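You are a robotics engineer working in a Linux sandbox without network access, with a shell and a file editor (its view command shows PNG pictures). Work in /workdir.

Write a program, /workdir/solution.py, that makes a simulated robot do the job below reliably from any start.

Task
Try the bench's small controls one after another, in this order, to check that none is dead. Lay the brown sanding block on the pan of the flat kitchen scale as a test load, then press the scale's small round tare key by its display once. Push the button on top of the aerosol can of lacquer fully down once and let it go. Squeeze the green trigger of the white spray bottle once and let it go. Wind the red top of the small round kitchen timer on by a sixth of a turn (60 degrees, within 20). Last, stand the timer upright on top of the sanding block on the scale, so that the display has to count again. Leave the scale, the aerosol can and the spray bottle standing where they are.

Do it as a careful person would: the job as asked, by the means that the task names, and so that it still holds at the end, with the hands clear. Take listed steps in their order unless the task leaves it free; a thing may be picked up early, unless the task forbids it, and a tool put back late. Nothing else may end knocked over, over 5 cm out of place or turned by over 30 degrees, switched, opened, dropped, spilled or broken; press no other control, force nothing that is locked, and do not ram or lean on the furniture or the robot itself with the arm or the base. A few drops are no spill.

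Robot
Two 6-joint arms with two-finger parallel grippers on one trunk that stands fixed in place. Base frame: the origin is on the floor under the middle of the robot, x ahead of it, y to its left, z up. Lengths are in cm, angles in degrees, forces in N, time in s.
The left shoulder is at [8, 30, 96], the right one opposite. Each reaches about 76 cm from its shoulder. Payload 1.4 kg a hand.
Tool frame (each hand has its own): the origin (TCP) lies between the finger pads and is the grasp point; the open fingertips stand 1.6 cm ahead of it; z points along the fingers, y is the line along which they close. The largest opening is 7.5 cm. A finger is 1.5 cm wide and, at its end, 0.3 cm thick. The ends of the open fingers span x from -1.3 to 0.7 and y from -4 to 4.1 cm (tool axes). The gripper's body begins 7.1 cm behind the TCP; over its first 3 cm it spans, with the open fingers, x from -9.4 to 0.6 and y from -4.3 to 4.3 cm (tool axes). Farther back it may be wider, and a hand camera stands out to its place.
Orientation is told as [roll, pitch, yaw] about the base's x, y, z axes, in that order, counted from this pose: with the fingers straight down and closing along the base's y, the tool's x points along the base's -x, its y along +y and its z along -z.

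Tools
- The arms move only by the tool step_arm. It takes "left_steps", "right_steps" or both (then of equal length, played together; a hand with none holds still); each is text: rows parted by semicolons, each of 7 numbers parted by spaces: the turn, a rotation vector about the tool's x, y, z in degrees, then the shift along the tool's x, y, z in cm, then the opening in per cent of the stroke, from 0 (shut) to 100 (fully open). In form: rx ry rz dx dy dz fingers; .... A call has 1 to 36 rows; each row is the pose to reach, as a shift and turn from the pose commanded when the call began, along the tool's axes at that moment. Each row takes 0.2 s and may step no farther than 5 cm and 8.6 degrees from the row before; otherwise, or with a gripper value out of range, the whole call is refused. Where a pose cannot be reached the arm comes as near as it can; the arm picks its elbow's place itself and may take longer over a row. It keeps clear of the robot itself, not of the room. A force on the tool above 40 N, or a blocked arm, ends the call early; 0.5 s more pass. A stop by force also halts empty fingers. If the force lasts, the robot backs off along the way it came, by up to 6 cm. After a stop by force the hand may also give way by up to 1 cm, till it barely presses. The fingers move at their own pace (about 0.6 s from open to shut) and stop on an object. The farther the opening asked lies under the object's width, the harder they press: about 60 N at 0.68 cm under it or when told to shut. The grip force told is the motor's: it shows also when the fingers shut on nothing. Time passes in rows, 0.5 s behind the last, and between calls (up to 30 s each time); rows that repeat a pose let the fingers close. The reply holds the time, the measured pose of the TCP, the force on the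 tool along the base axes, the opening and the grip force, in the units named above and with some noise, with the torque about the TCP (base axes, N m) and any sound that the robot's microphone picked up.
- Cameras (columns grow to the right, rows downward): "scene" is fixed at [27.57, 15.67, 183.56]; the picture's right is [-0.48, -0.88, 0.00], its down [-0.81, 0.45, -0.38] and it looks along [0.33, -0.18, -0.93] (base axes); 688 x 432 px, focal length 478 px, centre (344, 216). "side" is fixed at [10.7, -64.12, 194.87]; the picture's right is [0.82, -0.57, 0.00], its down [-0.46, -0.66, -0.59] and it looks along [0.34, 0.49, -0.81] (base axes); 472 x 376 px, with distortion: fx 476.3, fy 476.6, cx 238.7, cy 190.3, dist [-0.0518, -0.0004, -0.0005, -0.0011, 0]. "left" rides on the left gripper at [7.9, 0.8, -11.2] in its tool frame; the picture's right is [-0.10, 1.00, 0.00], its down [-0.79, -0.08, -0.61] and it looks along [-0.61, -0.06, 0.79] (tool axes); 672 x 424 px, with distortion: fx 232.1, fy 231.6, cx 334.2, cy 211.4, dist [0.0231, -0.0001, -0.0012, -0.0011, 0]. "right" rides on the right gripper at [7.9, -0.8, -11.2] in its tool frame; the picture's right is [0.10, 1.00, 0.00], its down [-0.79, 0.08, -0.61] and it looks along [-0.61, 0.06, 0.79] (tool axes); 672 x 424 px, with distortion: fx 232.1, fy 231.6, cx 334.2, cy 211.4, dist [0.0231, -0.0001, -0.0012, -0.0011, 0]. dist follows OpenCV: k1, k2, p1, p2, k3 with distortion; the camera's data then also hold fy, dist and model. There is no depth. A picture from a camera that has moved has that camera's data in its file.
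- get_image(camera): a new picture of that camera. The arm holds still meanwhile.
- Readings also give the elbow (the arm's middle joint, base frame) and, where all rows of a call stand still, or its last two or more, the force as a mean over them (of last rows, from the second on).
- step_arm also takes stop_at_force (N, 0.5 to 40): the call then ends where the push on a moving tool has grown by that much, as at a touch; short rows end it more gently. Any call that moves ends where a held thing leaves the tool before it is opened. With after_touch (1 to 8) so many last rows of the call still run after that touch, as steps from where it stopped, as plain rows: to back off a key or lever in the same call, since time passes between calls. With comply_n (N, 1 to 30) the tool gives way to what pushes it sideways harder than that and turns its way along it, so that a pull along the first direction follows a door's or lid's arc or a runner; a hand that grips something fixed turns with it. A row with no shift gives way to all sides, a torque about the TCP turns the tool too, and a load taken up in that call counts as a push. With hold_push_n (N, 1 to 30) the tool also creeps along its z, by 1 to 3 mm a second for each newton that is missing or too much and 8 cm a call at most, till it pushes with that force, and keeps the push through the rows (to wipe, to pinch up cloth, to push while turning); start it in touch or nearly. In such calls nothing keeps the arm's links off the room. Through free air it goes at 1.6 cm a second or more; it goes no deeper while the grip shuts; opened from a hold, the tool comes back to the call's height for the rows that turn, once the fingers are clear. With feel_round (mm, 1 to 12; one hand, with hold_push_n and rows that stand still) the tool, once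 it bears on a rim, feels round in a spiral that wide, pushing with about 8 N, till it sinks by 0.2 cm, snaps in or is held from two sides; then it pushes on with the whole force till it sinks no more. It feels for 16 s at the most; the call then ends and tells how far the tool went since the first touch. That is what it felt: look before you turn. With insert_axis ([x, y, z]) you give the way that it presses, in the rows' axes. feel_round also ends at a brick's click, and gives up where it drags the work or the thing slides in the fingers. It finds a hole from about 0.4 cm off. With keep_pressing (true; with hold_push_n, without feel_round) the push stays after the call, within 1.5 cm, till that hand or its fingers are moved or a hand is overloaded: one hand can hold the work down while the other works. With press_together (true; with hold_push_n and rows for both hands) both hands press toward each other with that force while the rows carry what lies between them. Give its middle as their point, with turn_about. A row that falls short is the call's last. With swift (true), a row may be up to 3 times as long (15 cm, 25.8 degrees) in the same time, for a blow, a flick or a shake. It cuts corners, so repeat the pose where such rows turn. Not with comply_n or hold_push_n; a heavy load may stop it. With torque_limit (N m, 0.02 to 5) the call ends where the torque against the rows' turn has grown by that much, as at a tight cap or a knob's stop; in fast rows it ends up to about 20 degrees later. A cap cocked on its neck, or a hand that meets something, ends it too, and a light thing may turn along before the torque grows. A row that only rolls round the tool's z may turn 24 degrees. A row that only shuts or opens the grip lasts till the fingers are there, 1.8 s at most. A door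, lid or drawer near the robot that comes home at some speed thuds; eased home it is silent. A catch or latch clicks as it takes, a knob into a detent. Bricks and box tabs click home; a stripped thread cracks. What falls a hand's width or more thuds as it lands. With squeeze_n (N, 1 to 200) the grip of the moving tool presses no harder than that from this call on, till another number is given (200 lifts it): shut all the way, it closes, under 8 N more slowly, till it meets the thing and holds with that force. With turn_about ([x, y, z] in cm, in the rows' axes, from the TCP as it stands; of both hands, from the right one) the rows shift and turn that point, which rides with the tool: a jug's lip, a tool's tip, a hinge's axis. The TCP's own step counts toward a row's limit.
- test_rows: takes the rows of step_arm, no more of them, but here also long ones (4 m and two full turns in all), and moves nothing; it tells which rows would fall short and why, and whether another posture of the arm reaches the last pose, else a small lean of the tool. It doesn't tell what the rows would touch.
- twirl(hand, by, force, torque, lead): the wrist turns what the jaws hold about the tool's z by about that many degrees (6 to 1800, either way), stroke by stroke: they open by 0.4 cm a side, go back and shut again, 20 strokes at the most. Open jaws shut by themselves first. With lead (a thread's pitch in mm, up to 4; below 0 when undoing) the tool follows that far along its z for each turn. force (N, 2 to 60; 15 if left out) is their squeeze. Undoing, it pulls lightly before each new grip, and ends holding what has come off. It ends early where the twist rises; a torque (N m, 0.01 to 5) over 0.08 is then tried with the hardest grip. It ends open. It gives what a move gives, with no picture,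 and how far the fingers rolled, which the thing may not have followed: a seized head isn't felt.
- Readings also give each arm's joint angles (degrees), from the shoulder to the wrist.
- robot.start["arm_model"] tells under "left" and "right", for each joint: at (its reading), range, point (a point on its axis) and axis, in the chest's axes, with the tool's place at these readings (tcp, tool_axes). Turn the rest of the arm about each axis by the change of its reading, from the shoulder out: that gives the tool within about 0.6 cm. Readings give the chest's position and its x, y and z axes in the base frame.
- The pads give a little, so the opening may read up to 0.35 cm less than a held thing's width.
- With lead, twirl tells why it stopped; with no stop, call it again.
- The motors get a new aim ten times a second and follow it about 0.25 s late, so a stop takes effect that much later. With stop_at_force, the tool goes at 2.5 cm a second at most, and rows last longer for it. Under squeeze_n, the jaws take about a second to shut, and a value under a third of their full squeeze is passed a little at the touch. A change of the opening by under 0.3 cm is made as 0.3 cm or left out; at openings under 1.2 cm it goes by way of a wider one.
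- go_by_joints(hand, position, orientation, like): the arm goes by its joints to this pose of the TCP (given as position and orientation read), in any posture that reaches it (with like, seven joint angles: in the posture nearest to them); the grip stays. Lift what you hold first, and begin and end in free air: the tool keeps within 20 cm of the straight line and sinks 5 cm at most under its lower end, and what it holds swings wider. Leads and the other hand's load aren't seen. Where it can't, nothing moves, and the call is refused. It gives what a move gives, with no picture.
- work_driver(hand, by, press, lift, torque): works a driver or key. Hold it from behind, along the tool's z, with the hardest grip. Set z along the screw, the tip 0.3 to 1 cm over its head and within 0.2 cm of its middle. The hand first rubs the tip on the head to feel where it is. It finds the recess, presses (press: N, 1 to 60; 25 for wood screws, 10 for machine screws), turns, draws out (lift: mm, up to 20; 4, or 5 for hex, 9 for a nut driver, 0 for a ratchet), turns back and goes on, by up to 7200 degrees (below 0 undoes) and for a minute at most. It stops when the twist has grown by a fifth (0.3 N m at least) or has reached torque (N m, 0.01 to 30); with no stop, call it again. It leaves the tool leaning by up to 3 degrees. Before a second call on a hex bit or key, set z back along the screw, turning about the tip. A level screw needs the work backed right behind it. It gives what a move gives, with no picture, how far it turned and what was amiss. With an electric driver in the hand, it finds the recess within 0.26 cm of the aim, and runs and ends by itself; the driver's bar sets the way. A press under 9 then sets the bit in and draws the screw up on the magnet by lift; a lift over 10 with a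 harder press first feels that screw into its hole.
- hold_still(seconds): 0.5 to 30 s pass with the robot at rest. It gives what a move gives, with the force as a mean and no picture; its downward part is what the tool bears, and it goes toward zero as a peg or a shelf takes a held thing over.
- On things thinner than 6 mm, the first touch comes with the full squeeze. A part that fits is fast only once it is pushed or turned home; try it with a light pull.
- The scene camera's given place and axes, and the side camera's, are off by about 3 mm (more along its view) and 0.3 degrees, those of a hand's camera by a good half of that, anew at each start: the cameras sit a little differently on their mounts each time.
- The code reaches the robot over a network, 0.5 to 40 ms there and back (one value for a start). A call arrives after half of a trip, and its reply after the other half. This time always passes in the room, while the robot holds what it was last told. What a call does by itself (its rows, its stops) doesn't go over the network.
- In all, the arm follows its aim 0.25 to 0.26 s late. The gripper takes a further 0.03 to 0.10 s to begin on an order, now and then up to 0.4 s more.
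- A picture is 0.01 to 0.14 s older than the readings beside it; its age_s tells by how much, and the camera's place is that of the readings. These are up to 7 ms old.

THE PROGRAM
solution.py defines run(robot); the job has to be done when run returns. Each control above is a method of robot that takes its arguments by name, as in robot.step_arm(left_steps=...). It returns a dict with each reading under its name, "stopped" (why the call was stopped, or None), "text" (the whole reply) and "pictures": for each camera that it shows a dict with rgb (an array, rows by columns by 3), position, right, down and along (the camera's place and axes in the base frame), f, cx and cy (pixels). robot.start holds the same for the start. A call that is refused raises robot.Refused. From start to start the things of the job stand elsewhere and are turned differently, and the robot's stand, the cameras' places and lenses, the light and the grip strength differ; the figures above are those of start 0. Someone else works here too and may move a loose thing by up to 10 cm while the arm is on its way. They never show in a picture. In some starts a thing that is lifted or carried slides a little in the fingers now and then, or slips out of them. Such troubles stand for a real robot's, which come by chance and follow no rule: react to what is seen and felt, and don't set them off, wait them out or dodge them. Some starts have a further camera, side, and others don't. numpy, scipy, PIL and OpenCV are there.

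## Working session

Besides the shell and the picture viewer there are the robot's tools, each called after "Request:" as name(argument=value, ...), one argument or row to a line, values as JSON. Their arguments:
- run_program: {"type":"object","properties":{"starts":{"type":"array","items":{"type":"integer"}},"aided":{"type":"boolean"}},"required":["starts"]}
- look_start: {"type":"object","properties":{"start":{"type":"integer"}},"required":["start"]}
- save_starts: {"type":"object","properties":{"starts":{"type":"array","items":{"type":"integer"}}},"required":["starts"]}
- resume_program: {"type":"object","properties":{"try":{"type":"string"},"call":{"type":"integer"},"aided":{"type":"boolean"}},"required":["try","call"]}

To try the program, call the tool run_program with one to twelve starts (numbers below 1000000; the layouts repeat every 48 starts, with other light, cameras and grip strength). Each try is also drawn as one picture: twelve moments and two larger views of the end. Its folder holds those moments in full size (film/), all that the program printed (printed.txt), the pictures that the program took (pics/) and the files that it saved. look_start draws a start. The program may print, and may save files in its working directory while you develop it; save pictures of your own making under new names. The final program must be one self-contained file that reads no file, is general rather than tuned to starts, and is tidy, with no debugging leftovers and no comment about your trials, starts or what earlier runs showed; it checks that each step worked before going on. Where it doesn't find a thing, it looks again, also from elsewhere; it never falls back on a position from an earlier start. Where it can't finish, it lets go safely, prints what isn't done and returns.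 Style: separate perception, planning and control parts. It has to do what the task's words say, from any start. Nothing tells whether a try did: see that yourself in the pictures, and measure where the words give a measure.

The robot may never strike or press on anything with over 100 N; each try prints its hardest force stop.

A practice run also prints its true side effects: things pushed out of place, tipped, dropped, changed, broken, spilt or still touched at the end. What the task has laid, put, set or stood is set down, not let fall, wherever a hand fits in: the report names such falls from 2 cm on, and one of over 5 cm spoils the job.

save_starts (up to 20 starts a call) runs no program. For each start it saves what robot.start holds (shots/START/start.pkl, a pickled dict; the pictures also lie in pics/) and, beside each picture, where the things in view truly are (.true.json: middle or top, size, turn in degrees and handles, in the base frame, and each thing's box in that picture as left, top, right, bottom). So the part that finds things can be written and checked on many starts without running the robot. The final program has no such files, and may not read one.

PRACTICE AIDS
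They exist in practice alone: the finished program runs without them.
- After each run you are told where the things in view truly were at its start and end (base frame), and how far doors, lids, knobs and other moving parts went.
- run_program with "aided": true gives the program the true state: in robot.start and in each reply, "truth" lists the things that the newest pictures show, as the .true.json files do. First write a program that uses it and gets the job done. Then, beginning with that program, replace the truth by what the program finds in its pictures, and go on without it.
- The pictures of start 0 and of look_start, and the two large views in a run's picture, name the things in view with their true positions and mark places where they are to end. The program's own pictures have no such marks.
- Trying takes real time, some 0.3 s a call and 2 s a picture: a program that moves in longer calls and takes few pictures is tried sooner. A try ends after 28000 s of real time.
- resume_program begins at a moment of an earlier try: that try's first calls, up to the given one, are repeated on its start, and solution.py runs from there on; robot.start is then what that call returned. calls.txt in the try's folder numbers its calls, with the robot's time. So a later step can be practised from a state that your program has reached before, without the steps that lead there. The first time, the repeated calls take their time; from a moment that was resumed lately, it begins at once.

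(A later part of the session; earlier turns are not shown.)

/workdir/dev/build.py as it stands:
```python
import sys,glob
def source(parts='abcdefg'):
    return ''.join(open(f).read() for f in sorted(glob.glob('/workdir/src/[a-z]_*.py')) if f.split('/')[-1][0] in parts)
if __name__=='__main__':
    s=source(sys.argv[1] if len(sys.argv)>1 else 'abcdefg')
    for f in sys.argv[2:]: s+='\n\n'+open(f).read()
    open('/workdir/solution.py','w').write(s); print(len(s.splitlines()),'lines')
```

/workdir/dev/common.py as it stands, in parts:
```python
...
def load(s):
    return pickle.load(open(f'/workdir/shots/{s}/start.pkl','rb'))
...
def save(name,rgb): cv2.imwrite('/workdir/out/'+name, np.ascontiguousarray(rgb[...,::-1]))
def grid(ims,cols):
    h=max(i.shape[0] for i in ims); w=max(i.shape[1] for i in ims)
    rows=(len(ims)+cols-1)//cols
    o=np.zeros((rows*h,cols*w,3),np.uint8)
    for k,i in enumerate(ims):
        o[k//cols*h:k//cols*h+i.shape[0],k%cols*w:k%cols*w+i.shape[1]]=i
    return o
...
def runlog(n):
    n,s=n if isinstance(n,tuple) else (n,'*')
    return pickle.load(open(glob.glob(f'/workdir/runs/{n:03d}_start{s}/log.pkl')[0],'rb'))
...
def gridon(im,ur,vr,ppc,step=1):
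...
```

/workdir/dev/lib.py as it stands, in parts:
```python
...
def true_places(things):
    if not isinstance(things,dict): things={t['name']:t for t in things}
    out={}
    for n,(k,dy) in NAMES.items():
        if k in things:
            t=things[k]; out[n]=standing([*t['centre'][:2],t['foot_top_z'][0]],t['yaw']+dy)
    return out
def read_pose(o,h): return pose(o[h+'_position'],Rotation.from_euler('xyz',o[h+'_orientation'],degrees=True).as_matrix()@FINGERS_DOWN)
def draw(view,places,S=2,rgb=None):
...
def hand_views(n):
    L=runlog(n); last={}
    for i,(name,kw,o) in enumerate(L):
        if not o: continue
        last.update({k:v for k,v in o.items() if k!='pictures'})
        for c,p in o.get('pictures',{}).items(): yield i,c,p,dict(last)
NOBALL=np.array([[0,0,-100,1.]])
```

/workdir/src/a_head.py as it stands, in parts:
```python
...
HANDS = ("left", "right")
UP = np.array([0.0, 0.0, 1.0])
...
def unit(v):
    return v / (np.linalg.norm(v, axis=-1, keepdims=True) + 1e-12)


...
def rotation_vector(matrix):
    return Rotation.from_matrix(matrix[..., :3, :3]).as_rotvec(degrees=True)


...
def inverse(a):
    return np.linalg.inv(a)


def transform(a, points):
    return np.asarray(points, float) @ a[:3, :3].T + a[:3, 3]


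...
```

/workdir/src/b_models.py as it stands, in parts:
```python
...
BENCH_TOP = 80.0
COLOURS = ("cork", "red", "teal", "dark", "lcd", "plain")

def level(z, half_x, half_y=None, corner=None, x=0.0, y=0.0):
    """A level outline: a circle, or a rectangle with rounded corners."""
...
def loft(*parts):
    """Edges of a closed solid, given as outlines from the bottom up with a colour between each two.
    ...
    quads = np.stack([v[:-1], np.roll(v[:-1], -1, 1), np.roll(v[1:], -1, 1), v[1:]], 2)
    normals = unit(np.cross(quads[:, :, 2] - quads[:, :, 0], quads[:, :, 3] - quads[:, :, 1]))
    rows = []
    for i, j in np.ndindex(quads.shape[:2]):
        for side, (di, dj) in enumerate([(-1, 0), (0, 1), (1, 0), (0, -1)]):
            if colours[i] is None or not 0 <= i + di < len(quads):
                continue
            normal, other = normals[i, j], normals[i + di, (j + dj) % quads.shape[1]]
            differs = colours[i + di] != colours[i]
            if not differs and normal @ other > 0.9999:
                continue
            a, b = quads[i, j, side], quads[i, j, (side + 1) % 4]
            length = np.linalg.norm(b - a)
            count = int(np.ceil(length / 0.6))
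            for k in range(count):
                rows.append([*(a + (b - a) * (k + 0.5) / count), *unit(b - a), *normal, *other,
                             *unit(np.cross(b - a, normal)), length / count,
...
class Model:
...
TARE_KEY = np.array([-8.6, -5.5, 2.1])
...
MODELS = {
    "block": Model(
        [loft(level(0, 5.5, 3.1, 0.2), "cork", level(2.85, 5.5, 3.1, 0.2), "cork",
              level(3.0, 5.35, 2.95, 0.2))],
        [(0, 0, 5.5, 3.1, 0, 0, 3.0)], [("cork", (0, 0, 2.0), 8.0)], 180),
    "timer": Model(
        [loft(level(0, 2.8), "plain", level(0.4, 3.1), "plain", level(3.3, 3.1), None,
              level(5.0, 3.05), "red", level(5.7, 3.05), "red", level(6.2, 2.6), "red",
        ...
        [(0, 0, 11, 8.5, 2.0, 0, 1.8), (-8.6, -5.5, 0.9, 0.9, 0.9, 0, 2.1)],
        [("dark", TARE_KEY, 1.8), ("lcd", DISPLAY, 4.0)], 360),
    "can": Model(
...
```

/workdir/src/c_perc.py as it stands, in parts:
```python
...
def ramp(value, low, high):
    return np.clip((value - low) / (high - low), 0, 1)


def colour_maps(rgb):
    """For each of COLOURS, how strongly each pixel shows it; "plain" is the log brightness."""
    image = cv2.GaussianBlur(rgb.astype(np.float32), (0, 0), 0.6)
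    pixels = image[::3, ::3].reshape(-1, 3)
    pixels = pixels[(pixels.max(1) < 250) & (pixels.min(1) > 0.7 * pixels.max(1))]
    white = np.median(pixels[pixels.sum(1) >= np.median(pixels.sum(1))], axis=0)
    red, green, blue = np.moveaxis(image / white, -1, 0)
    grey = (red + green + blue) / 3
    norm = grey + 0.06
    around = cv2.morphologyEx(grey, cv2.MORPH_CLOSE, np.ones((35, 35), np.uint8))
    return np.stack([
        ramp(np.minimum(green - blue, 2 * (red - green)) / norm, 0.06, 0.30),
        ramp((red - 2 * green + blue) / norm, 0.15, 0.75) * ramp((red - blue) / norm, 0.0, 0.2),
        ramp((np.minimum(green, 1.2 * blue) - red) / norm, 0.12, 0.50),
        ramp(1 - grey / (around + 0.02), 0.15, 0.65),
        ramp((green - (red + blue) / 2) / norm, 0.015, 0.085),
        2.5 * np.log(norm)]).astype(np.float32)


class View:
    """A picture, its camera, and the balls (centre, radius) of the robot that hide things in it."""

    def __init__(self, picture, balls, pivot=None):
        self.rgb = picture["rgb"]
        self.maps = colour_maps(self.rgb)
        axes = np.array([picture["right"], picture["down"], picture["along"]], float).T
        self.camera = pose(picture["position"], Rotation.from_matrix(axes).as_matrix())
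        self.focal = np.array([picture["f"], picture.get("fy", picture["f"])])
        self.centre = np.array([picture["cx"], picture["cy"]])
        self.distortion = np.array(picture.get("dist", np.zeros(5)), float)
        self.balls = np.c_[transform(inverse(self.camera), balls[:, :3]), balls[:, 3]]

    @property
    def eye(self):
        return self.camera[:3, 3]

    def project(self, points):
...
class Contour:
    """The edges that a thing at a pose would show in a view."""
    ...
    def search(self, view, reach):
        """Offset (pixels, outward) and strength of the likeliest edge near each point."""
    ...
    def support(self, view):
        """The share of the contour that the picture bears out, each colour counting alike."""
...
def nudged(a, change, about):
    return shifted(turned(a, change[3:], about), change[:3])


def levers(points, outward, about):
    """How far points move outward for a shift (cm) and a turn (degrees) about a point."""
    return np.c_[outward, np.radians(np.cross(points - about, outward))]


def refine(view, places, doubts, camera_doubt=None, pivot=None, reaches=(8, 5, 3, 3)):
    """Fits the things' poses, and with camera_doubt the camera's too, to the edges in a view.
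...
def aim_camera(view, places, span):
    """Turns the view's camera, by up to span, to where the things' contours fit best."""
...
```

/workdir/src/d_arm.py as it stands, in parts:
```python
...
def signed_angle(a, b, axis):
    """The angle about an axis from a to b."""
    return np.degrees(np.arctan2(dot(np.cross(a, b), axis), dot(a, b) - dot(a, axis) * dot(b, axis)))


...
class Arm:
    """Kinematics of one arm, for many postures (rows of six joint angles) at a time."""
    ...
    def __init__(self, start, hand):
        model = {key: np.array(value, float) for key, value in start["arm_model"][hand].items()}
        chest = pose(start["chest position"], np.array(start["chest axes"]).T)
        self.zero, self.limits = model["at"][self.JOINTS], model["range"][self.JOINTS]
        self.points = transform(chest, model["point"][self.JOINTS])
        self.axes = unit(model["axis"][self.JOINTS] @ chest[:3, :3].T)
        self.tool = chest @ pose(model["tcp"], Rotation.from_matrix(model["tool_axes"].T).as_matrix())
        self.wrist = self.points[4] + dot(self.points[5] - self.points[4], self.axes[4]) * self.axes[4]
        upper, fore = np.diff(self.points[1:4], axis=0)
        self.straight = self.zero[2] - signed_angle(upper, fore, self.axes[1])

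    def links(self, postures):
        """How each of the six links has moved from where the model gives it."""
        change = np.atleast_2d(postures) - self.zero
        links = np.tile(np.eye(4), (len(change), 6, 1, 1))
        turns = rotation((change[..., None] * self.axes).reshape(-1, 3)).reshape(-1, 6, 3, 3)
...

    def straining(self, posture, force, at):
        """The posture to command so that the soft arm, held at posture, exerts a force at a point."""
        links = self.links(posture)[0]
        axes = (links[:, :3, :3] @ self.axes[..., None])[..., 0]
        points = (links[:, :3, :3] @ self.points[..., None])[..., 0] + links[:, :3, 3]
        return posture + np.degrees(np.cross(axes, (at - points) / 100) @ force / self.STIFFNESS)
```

View /workdir/out/z.png

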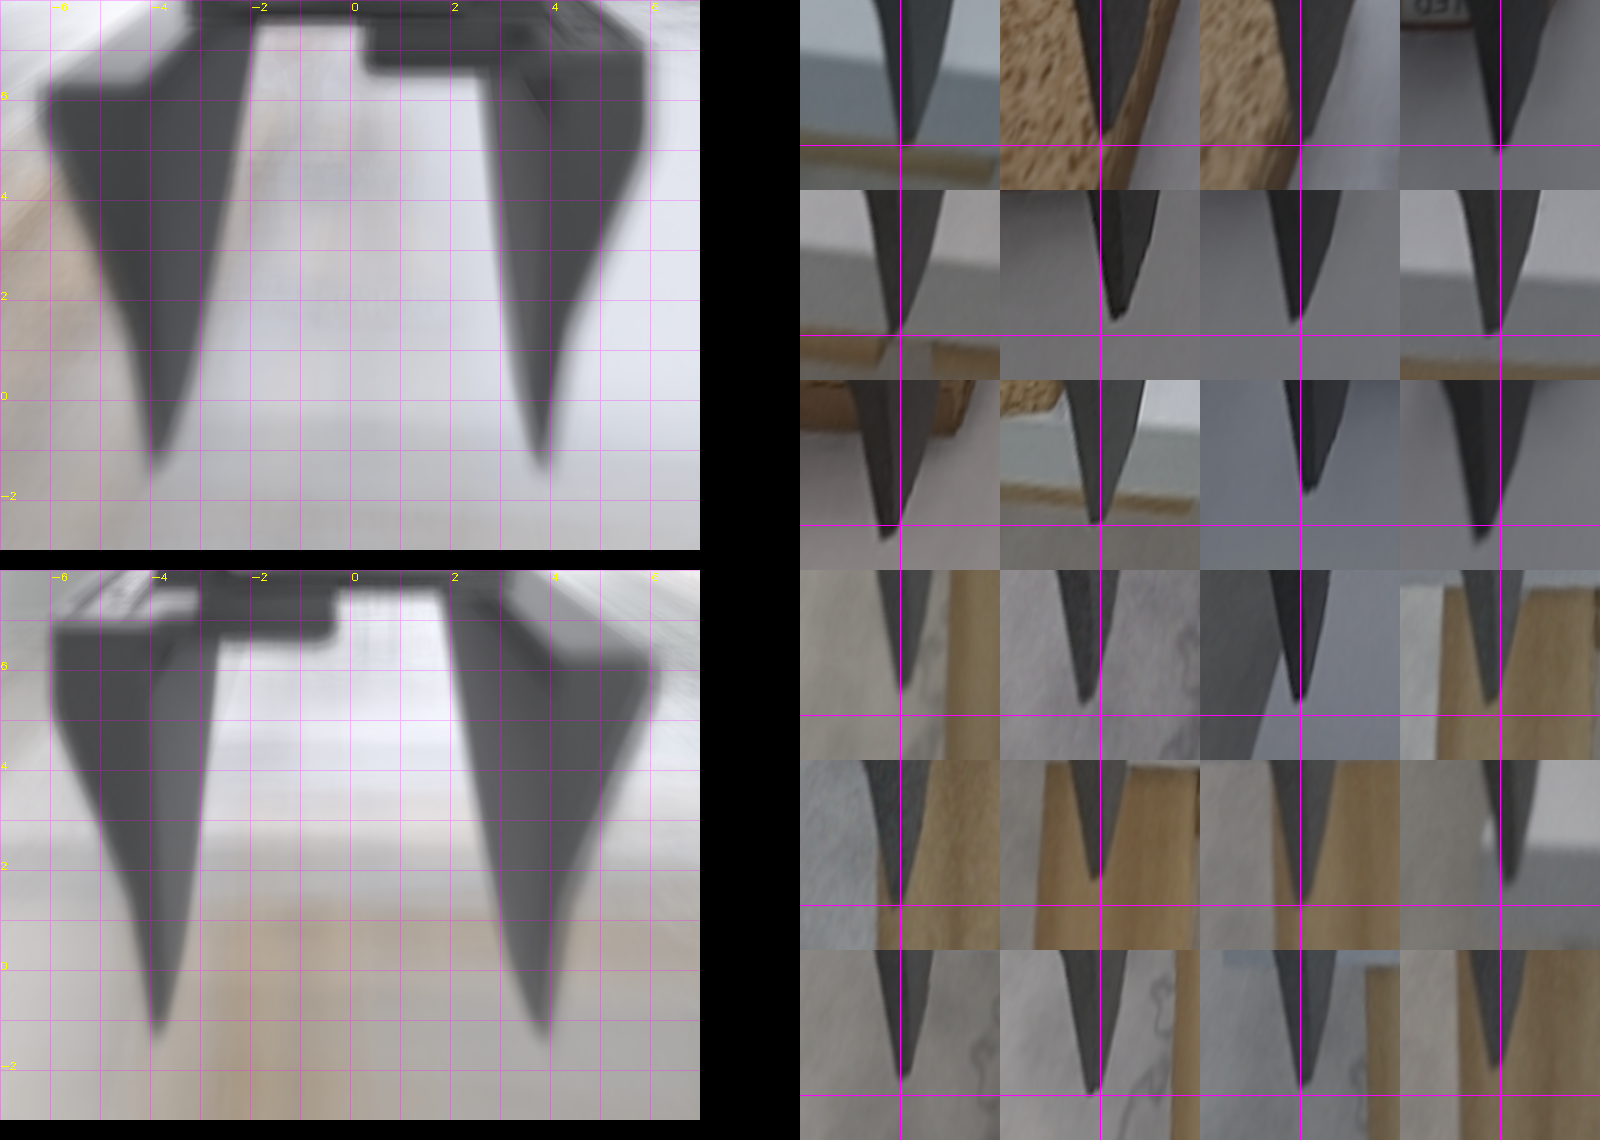

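```bash
cd /workdir; cat >> src/b_models.py <<'E'
# The hand, in its tool frame. A finger is told from its root to its tip by rows of:
# z, x of its back and front edges, y of its inner and outer faces (fingers shut).
STROKE = 7.5
FINGER = np.array([(-6.3, -9.4, 0.85, 0.25, 2.25),
                   (-5.3, -6.5, 0.85, 0.2, 2.25),
                   (-3.0, -3.6, 0.85, 0.1, 1.3),
                   (-1.4, -2.5, 0.85, 0.0, 0.65),
                   (0.0, -1.5, 0.85, 0.0, 0.45),
                   (1.2, -0.6, 0.7, 0.0, 0.28),
                   (1.55, -0.2, 0.4, 0.0, 0.2)])


def finger_loft(side):
    outlines = [level(z, (front - back) / 2, (outer - inner) / 2, 0.03, (front + back) / 2,
                      side * (STROKE + outer + inner) / 2) for z, back, front, inner, outer in FINGER[1:]]
    return loft(outlines[0], None, *[part for o in outlines[1:] for part in (o, "dark")][:-1])


MODELS["open fingers"] = Model([finger_loft(-1), finger_loft(1)], [], [], 360)


def finger_balls(opening):
    """Balls (centre, radius) that fill both fingers."""
    balls = []
    for z in (1.1, 0.4, -0.4, -1.2, -2.1, -3.1, -4.3, -5.7):
        back, front, inner, outer = (np.interp(z, FINGER[:, 0], column) for column in FINGER.T[1:])
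        radius = max(0.45, (outer - inner) / 2)
        count = int(np.ceil((front - back) / (1.7 * radius)))
        for x, side in itertools.product(np.linspace(back + radius, front - radius, count), (-1, 1)):
            balls.append((x, side * (opening + inner + outer) / 2, z, radius))
    return np.array(balls)


def palm_balls(hand):
    """Balls that fill the gripper's body, and its camera on the stalk."""
    side = 0.8 if hand == "left" else -0.8
    return np.array([*[(x, y, -7.8, 1.4) for x in (-8.3, -5.7, -3.1, -0.5) for y in (-3.2, -1.1, 1.1, 3.2)],
                     *[(-4.3, 0, z, 3.2) for z in (-10.5, -13.5, -16.7)], (-8.2, 0, -9.3, 1.9),
                     *[(x, side * x / 8, -11.7, 0.8) for x in (-0.5, 1.0, 2.5, 4.0, 5.5)],
                     (8.0, side, -11.7, 1.7)])


E
python3 - <<'E'
s=open('/workdir/src/d_arm.py').read()
s=s.replace('''        self.straight = self.zero[2] - signed_angle(upper, fore, self.axes[1])
''','''        self.straight = self.zero[2] - signed_angle(upper, fore, self.axes[1])
        self.palm = palm_balls(hand)
        motor = self.wrist + 6.5 * unit(self.points[4] - self.wrist)
        self.limbs = [(1, np.linspace(*self.points[1:3], 6), 4.8), (2, np.linspace(*self.points[2:4], 7), 4.5),
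                      (3, np.array([motor]), 4.2)]
''')
s=s.replace('''    def straining(''','''    def balls(self, postures, opening, error=np.eye(4), extra=np.empty((0, 4))):
        """Centres (for each posture) and radii of the balls that fill the arm and the hand."""
        links = self.links(postures)
        hand = np.concatenate([self.palm, finger_balls(opening), extra])
        groups = [(links[:, k], centres, np.full(len(centres), radius)) for k, centres, radius in self.limbs]
        groups.append((links[:, 5] @ self.tool @ error, hand[:, :3], hand[:, 3]))
        return (np.concatenate([centres @ link[:, :3, :3].transpose(0, 2, 1) + link[:, None, :3, 3]
                                for link, centres, _ in groups], axis=1),
                np.concatenate([radii for _, _, radii in groups]))

    def straining(''')
open('/workdir/src/d_arm.py','w').write(s)
s=open('/workdir/src/b_models.py').read()
s=s.replace('COLOURS = ("cork", "red", "teal", "dark", "lcd", "plain")','COLOURS = ("cork", "red", "teal", "lcd", "spot", "dark", "plain")').replace('[("dark", TARE_KEY','[("spot", TARE_KEY')
open('/workdir/src/b_models.py','w').write(s)
s=open('/workdir/src/c_perc.py').read()
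s=s.replace('''        ramp(1 - grey / (around + 0.02), 0.15, 0.65),
        ramp((green - (red + blue) / 2) / norm, 0.015, 0.085),
        2.5 * np.log(norm)]).astype(np.float32)''','''        ramp((green - (red + blue) / 2) / norm, 0.015, 0.085),
        ramp(1 - grey / (around + 0.02), 0.15, 0.65),
        -2 * shade, 3 * shade]).astype(np.float32)''')
s=s.replace('''    return np.stack([
        ramp(np.minimum(green - blue''','''    shade = grey / (cv2.GaussianBlur(grey, (0, 0), 6) + 0.1)
    shade = np.sqrt(norm)
    return np.stack([
        ramp(np.minimum(green - blue''').replace("    shade = grey / (cv2.GaussianBlur(grey, (0, 0), 6) + 0.1)\n","")
s=s.replace('-2 * shade, 3 * shade','-3 * shade, 5 * shade')
s=s.replace('''    def __init__(self, picture, balls, pivot=None):''','''    def __init__(self, picture, balls):''')
s=s.replace('''        self.balls = np.c_[transform(inverse(self.camera), balls[:, :3]), balls[:, 3]]
''','''        balls = balls[np.linalg.norm(balls[:, :3] - self.eye, axis=1) > balls[:, 3] + 2]
        self.balls = np.c_[transform(inverse(self.camera), balls[:, :3]), balls[:, 3]]
''')
open('/workdir/src/c_perc.py','w').write(s)
E
cat >> dev/lib.py <<'E'
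def robot_balls(arms,o):
    out=[]
    for h in HANDS:
        c,r=arms[h].balls(np.array(o[h+'_joint angles'])[Arm.JOINTS],o[h+'_opening']); out.append(np.c_[c[0],r+.15])
    return np.concatenate(out)
def draw_balls(im,view,B,S=1):
    for b in B:
        d=(b[:3]-view.eye)@view.camera[:3,2]
        if d>2:
            uv=(view.project(b[:3])+.5)*S-.5
            cv2.circle(im,tuple(uv.astype(int)),int(b[3]*view.focal[0]/d*S),(255,255,0),1,cv2.LINE_AA)
    return im
def fit_shape(make,params,data,cam_sigma,iters=6,reach=(8,6,4,3,3,3),psig=.5,verbose=True):
    """make(params)->dict name->Model ; data: list of (view, places, pivot)"""
    keys=list(params); x0=np.array([params[k] for k in keys],float); x=x0.copy()
    c0=[v.camera for v,_,_ in data]; ch=np.zeros((len(data),6)); cp=np.array(cam_sigma,float)**-2
    for it in range(iters):
        M=make(dict(zip(keys,x))); MODELS.update(M)
        D={n:[] for n in M}
        for k in range(len(x)):
            y=x.copy(); y[k]+=1e-6; M2=make(dict(zip(keys,y)))
            for n in M:
                D[n].append((M2[n].edges[:,:3]-M[n].edges[:,:3])/1e-6 if M2[n].edges.shape==M[n].edges.shape else np.zeros((len(M[n].edges),3)))
        D={n:np.array(d) for n,d in D.items()}
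        blocks=[]
        for v,pl,piv in data:
            A=[];B=[];o=[];w=[]
            for n,p in pl.items():
                c=Contour(v,n,p)
                if not len(c.points): continue
                off,st=c.search(v,reach[it])
                A.append(-levers(c.points,c.outward,piv)/c.pixel[:,None])
                if n in M:
                    loc=transform(inverse(p),c.points)
                    from scipy.spatial import cKDTree
                    idx=cKDTree(M[n].edges[:,:3]).query(loc)[1]
                    B.append(np.einsum('kij,ij->ik',D[n][:,idx],c.outward@p[:3,:3])/c.pixel[:,None])
                else: B.append(np.zeros((len(off),len(x))))
                o.append(off); w.append(st*c.length*np.where(c.plain,.08,.25))
            blocks.append([np.concatenate(z) for z in(A,B,o,w)] if A else None)
        dx=np.zeros(len(x)); dc=np.zeros_like(ch)
        for tol in np.geomspace(reach[it],max(reach[it]/3,1),4):
            H=np.eye(len(x))/psig**2; g=-(x-x0)/psig**2; keep=[]
            for k,b in enumerate(blocks):
                if b is None: keep.append(None); continue
                A,B,o,w=b; w=w/(1+((o-A@dc[k]-B@dx)/tol)**2)**2
                Haa=(A.T*w)@A+np.diag(cp); Hab=(A.T*w)@B; ga=(A.T*w)@o-cp*ch[k]
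                Hi=np.linalg.inv(Haa); H+=(B.T*w)@B-Hab.T@Hi@Hab; g+=(B.T*w)@o-Hab.T@Hi@ga; keep.append((Hi,Hab,ga))
            dx=np.linalg.solve(H,g)
            for k,z in enumerate(keep):
                if z: dc[k]=z[0]@(z[2]-z[1]@dx)
        x+=dx; ch+=dc
        for k,(v,pl,piv) in enumerate(data): v.camera=nudged(c0[k],ch[k],piv)
    sd=np.sqrt(np.diag(np.linalg.inv(H)))
    if verbose: print(', '.join(f'{k}={a:.2f}'+('?' if s>.1 else '') for k,a,s in zip(keys,x,sd)))
    MODELS.update(make(dict(zip(keys,x))))
    return dict(zip(keys,x))
E
cat > dev/f1.py <<'E'
from lib import *
data=[]
for s in range(60):
    st=load(s)
    for h in HANDS:
        H=read_pose(st,h); v=View(st['pictures'][h],NOBALL); v.maps=v.maps.astype(np.float16); data.append((v,{'open fingers':H},v.eye))
F0=FINGER.copy()
par={}
for i in range(2,7):
    par[f'b{i}']=F0[i,1]; par[f'o{i}']=F0[i,4]
par['zt']=1.55; par['z3']=-1.4
def make(p):
    for i in range(2,7): FINGER[i,1]=p[f'b{i}']; FINGER[i,4]=p[f'o{i}']
    FINGER[6,0]=p['zt']; FINGER[3,0]=p['z3']
    return {'open fingers':Model([finger_loft(-1), finger_loft(1)], [], [], 360)}
c0=[d[0].camera for d in data]
fit_shape(make,par,data,[.17,.17,.17,.17,.17,.17],psig=.2)
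d=np.array([np.r_[transform(inverse(p['open fingers']),v.eye)-transform(inverse(p['open fingers']),c[:3,3]),Contour(v,'open fingers',p['open fingers']).support(v)] for (v,p,_),c in zip(data,c0)])
print(d.mean(0),d.std(0),d.min(0),d.max(0))
save('z.png',grid([draw(v,p,2)[330:750,340:1100] for v,p,_ in data[:8]],2))
E
cd dev; python3 f1.py
```

```text
b2=-4.05, o2=1.18, b3=-2.73, o3=0.60, b4=-1.71, o4=0.32, b5=-0.65, o5=0.23, b6=-0.44, o6=0.20?, zt=1.38, z3=-1.60
[ 0.    0.02 -0.06  0.63] [0.16 0.11 0.16 0.02] [-0.47 -0.26 -0.44  0.55] [0.44 0.24 0.38 0.66]
```

View /workdir/out/z.png

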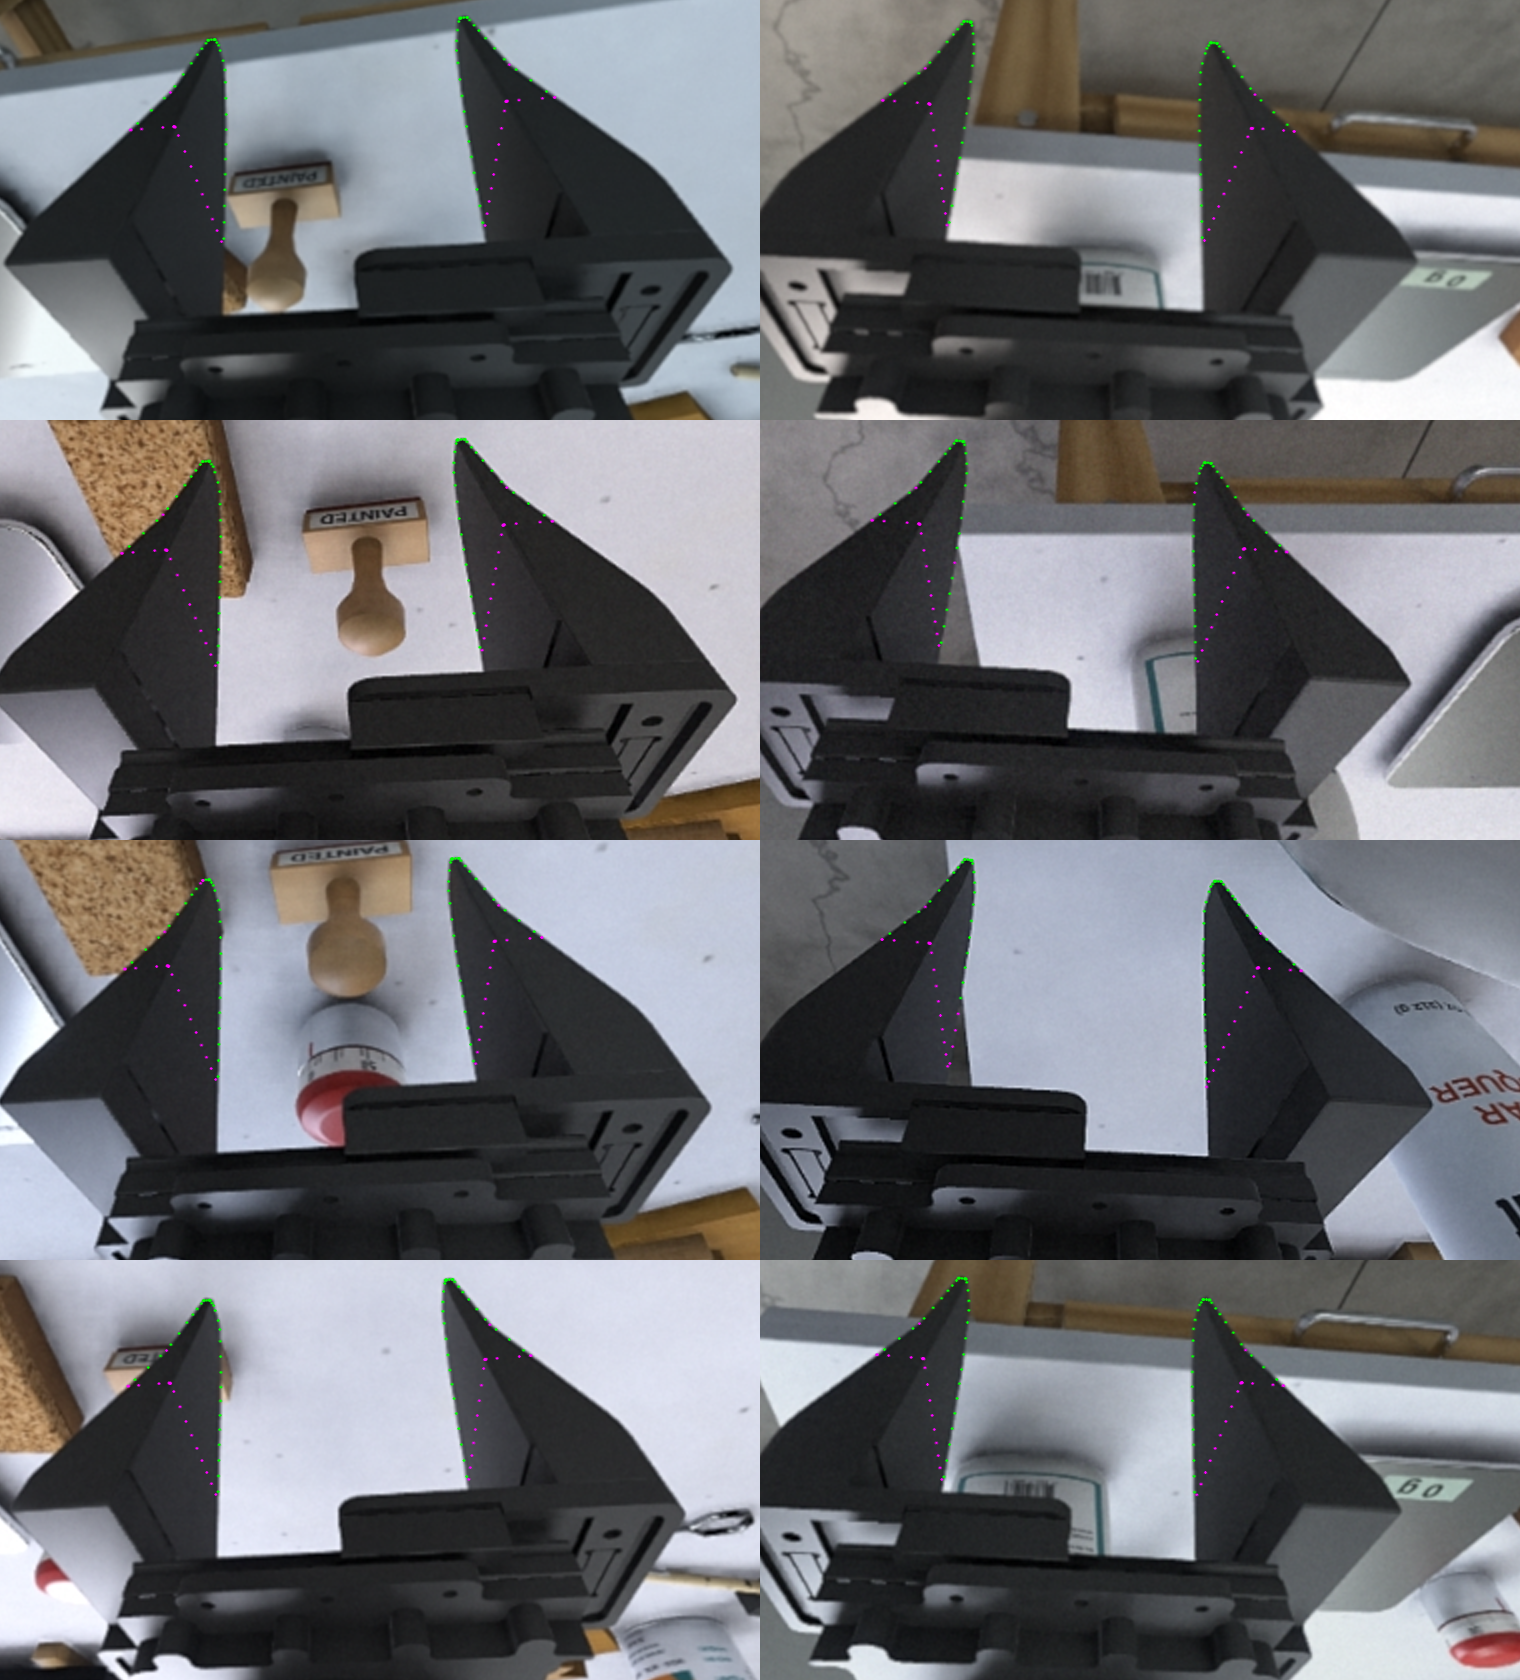

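```bash
cd /workdir; python3 - <<'E'
s=open('/workdir/src/b_models.py').read()
s=s.replace('''                   (-3.0, -3.6, 0.85, 0.1, 1.3),
                   (-1.4, -2.5, 0.85, 0.0, 0.65),
                   (0.0, -1.5, 0.85, 0.0, 0.45),
                   (1.2, -0.6, 0.7, 0.0, 0.28),
                   (1.55, -0.2, 0.4, 0.0, 0.2)])''','''                   (-3.0, -4.05, 0.85, 0.1, 1.18),
                   (-1.6, -2.73, 0.85, 0.0, 0.6),
                   (0.0, -1.71, 0.85, 0.0, 0.32),
                   (1.2, -0.65, 0.7, 0.0, 0.23),
                   (1.38, -0.44, 0.4, 0.0, 0.2)])''')
s=s.replace("differs = colours[i + di] != colours[i]","differs = colours[i] != \"plain\" and colours[i + di] not in (None, colours[i])")
s=s.replace('level(3.3, 3.1), None,','level(3.3, 3.1), "plain",')
open('/workdir/src/b_models.py','w').write(s)
E
cat >> dev/lib.py <<'E'
def mount_of(st,h):
    H=read_pose(st,h); v=View(st['pictures'][h],NOBALL); c0=v.camera
    refine(v,{'open fingers':H},{'open fingers':np.full(6,1e-4)},np.full(6,.17),reaches=(10,6,4,3,3))
    return inverse(c0)@v.camera
def dataset(run,use=None,cams=HANDS,fit=('block','scale','timer','can')):
    L=runlog(run); st=L[0][2]; arms={h:Arm(st,h) for h in HANDS}; P=true_places(st['truth']); M={h:mount_of(st,h) for h in HANDS}
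    out=[]; E={h:np.eye(4) for h in HANDS}
    for i,c,p,last in hand_views(run):
        if c not in cams or i==0 or (use and i not in use): continue
        if 'truth' in last: P.update(true_places(last['truth']))
        v=View(p,robot_balls(arms,last)); H=read_pose(last,c); rel=inverse(H)@v.camera@M[c]
        v.camera=H@E[c]@rel
        pl={k:P[k] for k in fit}
        aim_camera(v,pl,7.5 if np.allclose(E[c],np.eye(4)) else 3)
        refine(v,pl,{k:np.full(6,.03) for k in pl},np.r_[1,1,1,5,5,5],H[:3,3],(12,8,5,3,3))
        v.maps=v.maps.astype(np.float16)
        v.info=dict(i=i,hand=c,H=H,rel=rel,q=np.array(last[c+'_joint angles'])[Arm.JOINTS],run=run,P=dict(P),opening=last[c+'_opening'])
        if np.allclose(E[c],np.eye(4)): E[c]=inverse(H)@v.camera@inverse(rel)
        out.append(v)
    return out
def err(v):
    E=inverse(v.info['H'])@v.camera@inverse(v.info['rel']); return np.r_[E[:3,3],rotation_vector(E)]
E
cat > dev/f2.py <<'E'
from lib import *
V=dataset((14,9))[:32]
for v in V: print(v.info['i'],v.info['hand'],err(v),{k:round(Contour(v,k,p).support(v),1) for k,p in v.info['P'].items() if Contour(v,k,p).share_seen>.4})
def side(v,n,ur,vr,ppc):
    p=v.info['P'][n]; d=p[:3,3]-v.eye; d[2]=0; d=unit(d); u=np.cross(d,UP)
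    if n=='bottle': u=np.array([0,-1.,0])
    U,W=np.meshgrid(np.arange(*ur,1/ppc),np.arange(vr[1],vr[0],-1/ppc))
    uv=v.project(p[:3,3]+U[...,None]*u+W[...,None]*UP).astype(np.float32)
    return gridon(cv2.remap(v.rgb,uv[...,0],uv[...,1],cv2.INTER_CUBIC),ur,vr,ppc)
save('z.png',grid([cv2.resize(draw(v,v.info['P'],1),None,fx=.5,fy=.5,interpolation=cv2.INTER_AREA) for v in V],5))
E
cd dev; python3 f2.py
```

```text
3 left [ 0.58 -0.01 -0.14  0.17  5.35  1.82] {'block': 1.0, 'timer': 0.5, 'scale': 0.9, 'can': 0.7, 'stamp': 0.3}
6 left [ 0.62  0.49  0.56 -1.9   5.8   3.37] {'block': 1.0, 'timer': 0.6, 'scale': 0.9, 'can': 0.8, 'stamp': 0.5}
9 left [0.57 0.43 0.59 2.28 6.48 1.52] {'block': 1.0, 'timer': 0.5, 'scale': 0.9, 'can': 0.8, 'bottle': 0.6, 'stamp': 0.5}
12 left [0.66 0.26 0.49 5.29 2.91 0.93] {'block': 1.0, 'scale': 0.9}
15 left [ 0.35  0.84  1.15 -4.05  3.73  5.22] {'block': 0.9, 'timer': 0.6, 'stamp': 0.5}
18 left [ 0.61  0.53  0.58 -2.01  5.77  3.39] {'block': 1.0, 'timer': 0.5, 'scale': 0.9, 'can': 0.8, 'stamp': 0.5}
21 left [1.89 1.4  1.26 1.   6.85 2.22] {'can': 0.5, 'bottle': 0.1}
24 left [ 1.83  0.62  1.85 -2.79  4.92  3.7 ] {'timer': 0.8, 'can': 0.7}
27 left [2.15 0.57 0.94 2.61 5.17 0.43] {'scale': 1.0, 'can': 0.7}
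30 left [ 1.78  0.    0.75 -0.05  5.72  2.02] {'timer': 0.7}
33 left [ 2.02  0.33  0.55 -3.8   3.98  2.03] {'timer': 0.8}
36 left [1.79 0.15 0.96 0.73 5.82 0.89] {'timer': 0.7, 'can': 0.7}
39 left [ 0.91 -0.89  0.09  1.33  5.12  1.56] {'block': 0.9, 'timer': 0.7, 'scale': 0.8, 'can': 0.9, 'stamp': 0.3}
42 right [ 0.75 -2.43 -0.44 -2.93  1.31  2.52] {'block': 0.9, 'timer': 0.9, 'stamp': 0.3}
45 right [ 0.99 -0.41  0.55 -0.75  0.07  2.53] {'block': 0.8, 'scale': 0.9, 'can': 0.4, 'stamp': 0.3}
48 right [ 0.48 -0.36  0.15 -1.43  1.77  2.78] {'block': 0.6, 'scale': 1.0, 'can': 0.6, 'stamp': 0.3}
51 right [ 0.62 -0.4   0.35 -1.04  1.35  2.47] {'block': 0.6, 'scale': 0.9, 'can': 0.7, 'stamp': 0.1}
54 right [ 0.82 -0.39  0.08 -1.66  0.87  3.41] {'block': 0.7, 'timer': 0.9, 'scale': 0.9}
57 right [ 0.44 -0.74  0.49 -0.23  0.83  2.5 ] {'block': 0.6, 'timer': 0.6, 'scale': 0.9, 'stamp': 0.1}
60 right [ 0.85 -0.62  0.45 -1.87  1.87  2.92] {'timer': 0.8, 'stamp': 0.3}
63 right [ 1.16 -2.28 -0.13 -3.02  0.12  2.09] {}
66 right [ 2.13 -2.9   1.14 -2.14 -2.08  1.81] {}
69 right [ 0.75 -2.43 -0.44 -2.93  1.31  2.52] {}
72 right [ 2.37 -0.76  0.2  -1.68 -1.31  1.56] {'timer': 0.7, 'can': 0.7, 'bottle': 0.1}
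75 right [ 1.52  0.04 -0.36 -1.25  0.49  2.88] {'timer': 0.7, 'can': 0.7, 'bottle': 0.2}
78 right [ 0.87 -1.97 -0.13 -5.54  0.42  0.8 ] {'bottle': 0.1}
81 right [ 0.76 -1.78 -0.48 -5.88  0.87  2.56] {'bottle': 0.3}
84 right [ 1.92 -1.31 -0.79 -3.49 -1.15  2.12] {'can': 0.6, 'bottle': 0.3}
87 right [ 0.3  -0.01  0.36 -2.13  1.06  3.45] {'timer': 0.9, 'can': 0.3, 'bottle': 0.2, 'stamp': 0.3}
90 right [-0.08 -2.12 -1.08 -2.49  2.44 -0.8 ] {'can': 0.8, 'bottle': 0.0}
93 right [ 0.7  -0.04  0.31 -2.05  0.52  2.63] {'block': 0.6, 'timer': 0.9, 'scale': 1.0, 'can': 0.6, 'bottle': 0.5, 'stamp': 0.1}
96 right [ 0.75 -2.43 -0.44 -2.93  1.31  2.52] {}
```

View /workdir/out/z.png

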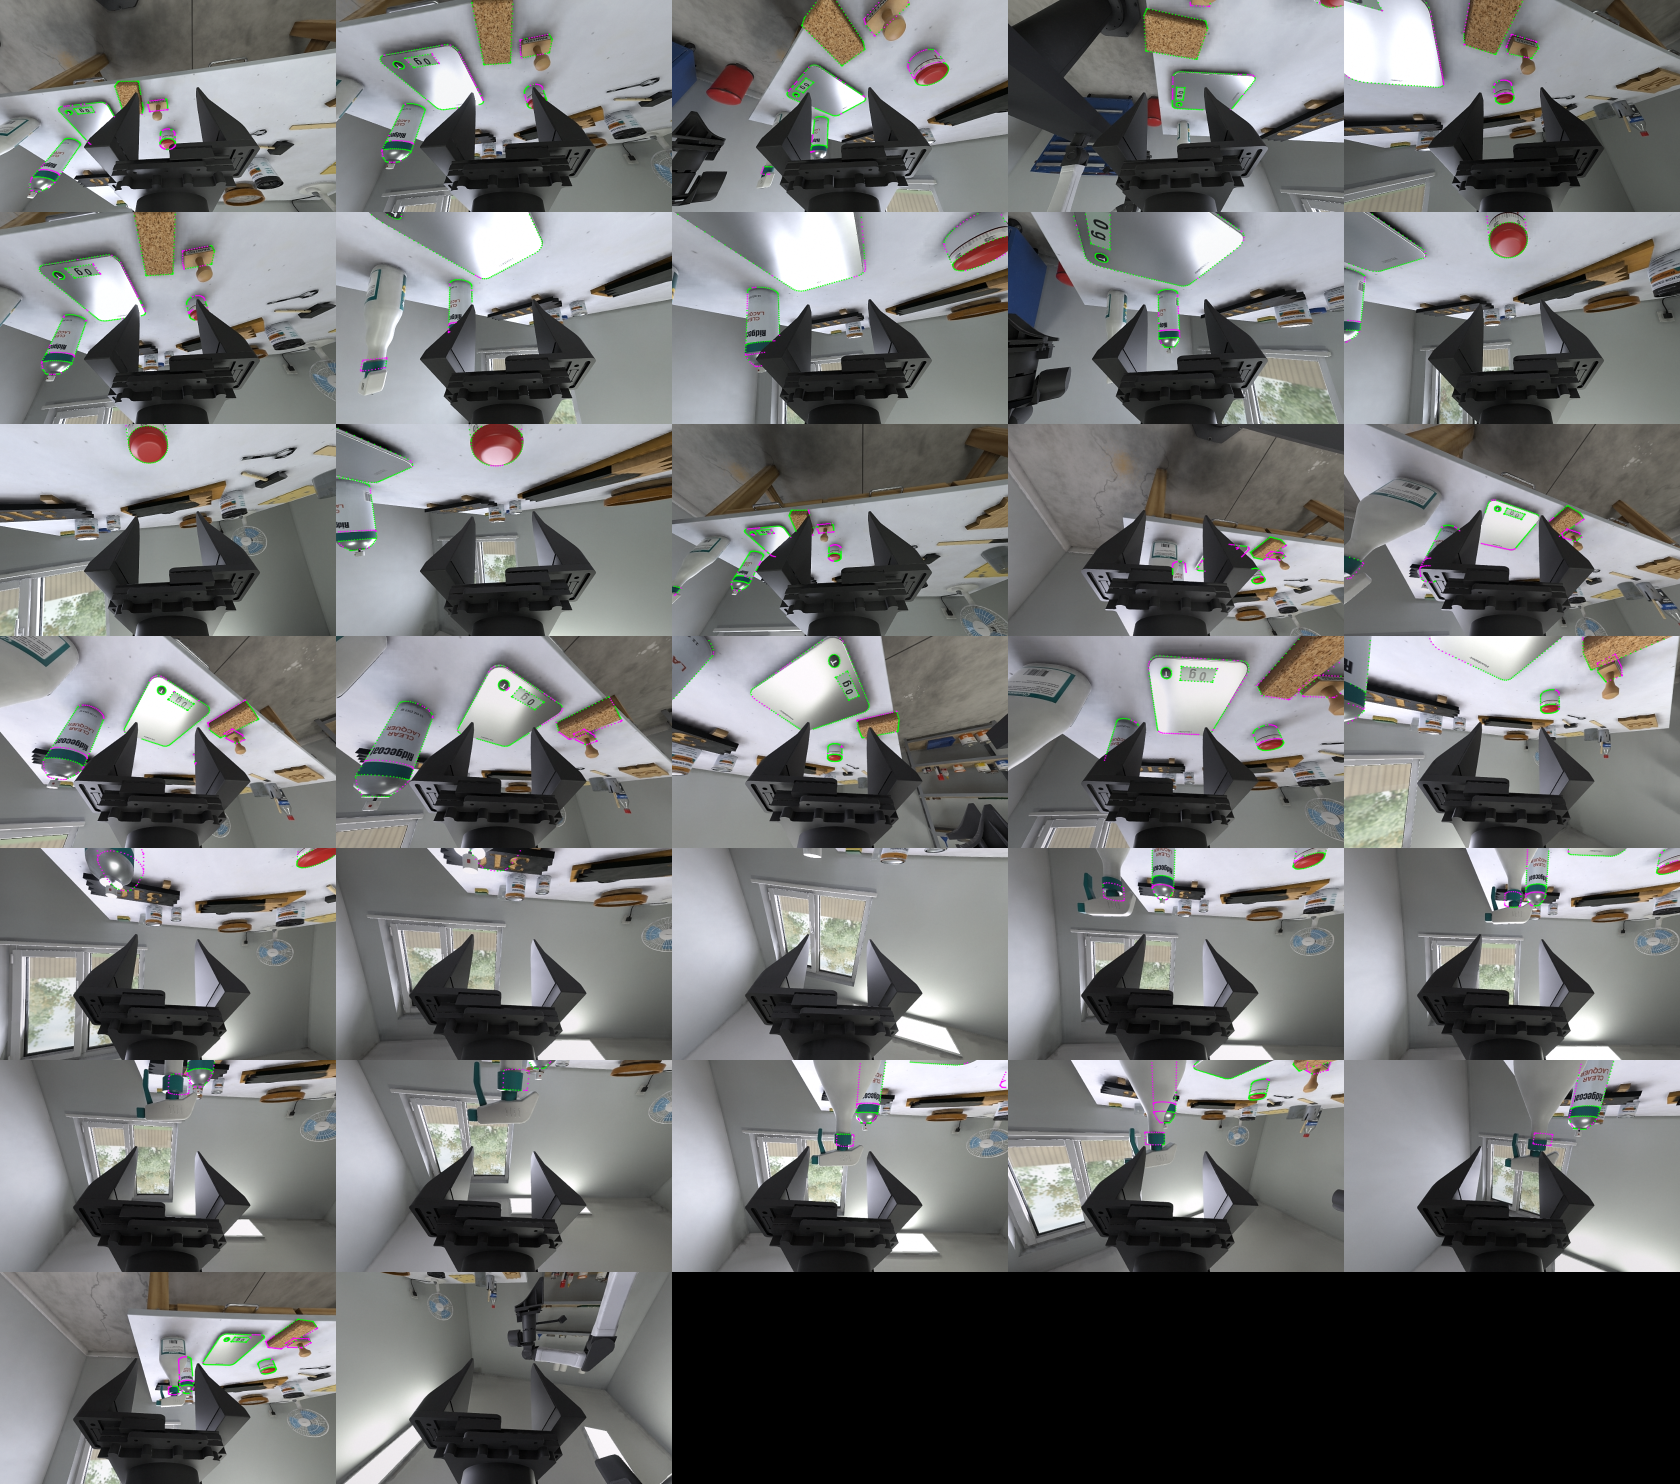

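```bash
cd /workdir; cat >> dev/lib.py <<'E'
def sideview(v,n,ur,vr,ppc,u=None):
    p=v.info['P'][n]; d=p[:3,3]-v.eye; d[2]=0; d=unit(d); u=np.cross(d,UP) if u is None else np.array(u,float)
    U,W=np.meshgrid(np.arange(*ur,1/ppc),np.arange(vr[1],vr[0],-1/ppc))
    uv=v.project(p[:3,3]+U[...,None]*u+W[...,None]*UP).astype(np.float32)
    im=cv2.remap(v.rgb,uv[...,0],uv[...,1],cv2.INTER_CUBIC); im=(255*(im/255.)**.75).astype(np.uint8)
    im=gridon(im,ur,vr,ppc); loc=v.eye-p[:3,3]
    cv2.putText(im,'%s d%.0f h%.0f'%(v.info['i'],np.hypot(*loc[:2]),loc[2]),(5,28),0,.5,(255,0,0),1)
    return im
E
cat > dev/f2.py <<'E'
from lib import *
V={v.info['i']:v for v in dataset((14,9),use=(3,6,9,48,51,57,60,84,87,93,75))}
ims=[sideview(V[87],'bottle',(-7,7),(-1,28),26,(0,-1,0)),sideview(V[93],'bottle',(-7,7),(-1,28),26,(0,-1,0)),sideview(V[51],'can',(-5,5),(-1,28),26),sideview(V[75],'can',(-5,5),(-1,28),26)]
W={v.info['i']:v for v in dataset(6,use=(3,8,13,22,26,30,36))}
for v in W.values(): print(err(v))
ims2=[sideview(W[26],'timer',(-4,4),(-2,8),40),sideview(W[13],'timer',(-4,4),(-2,8),40),sideview(W[36],'stamp',(-4,4),(-2,9),40),sideview(W[30],'stamp',(-4,4),(-2,9),40)]
a=np.hstack(ims); b=grid(ims2,4)
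save('z.png',grid([a,b],1)[:a.shape[0]+b.shape[0]])
E
cd dev; python3 f2.py
```

```text
[ 0.71  0.07 -0.04 -0.71  1.28  3.72]
[ 0.92  0.02  0.05 -2.14 -0.67  2.32]
[0.54 0.12 0.75 0.87 2.06 4.3 ]
[ 0.38 -0.1   0.81  0.81  1.34  3.18]
[ 1.25  0.35 -0.7  -0.47  0.65  1.73]
[0.78 0.16 0.92 3.51 1.08 6.28]
[ 0.36 -0.32 -1.26 -1.3  -0.17  3.93]
```

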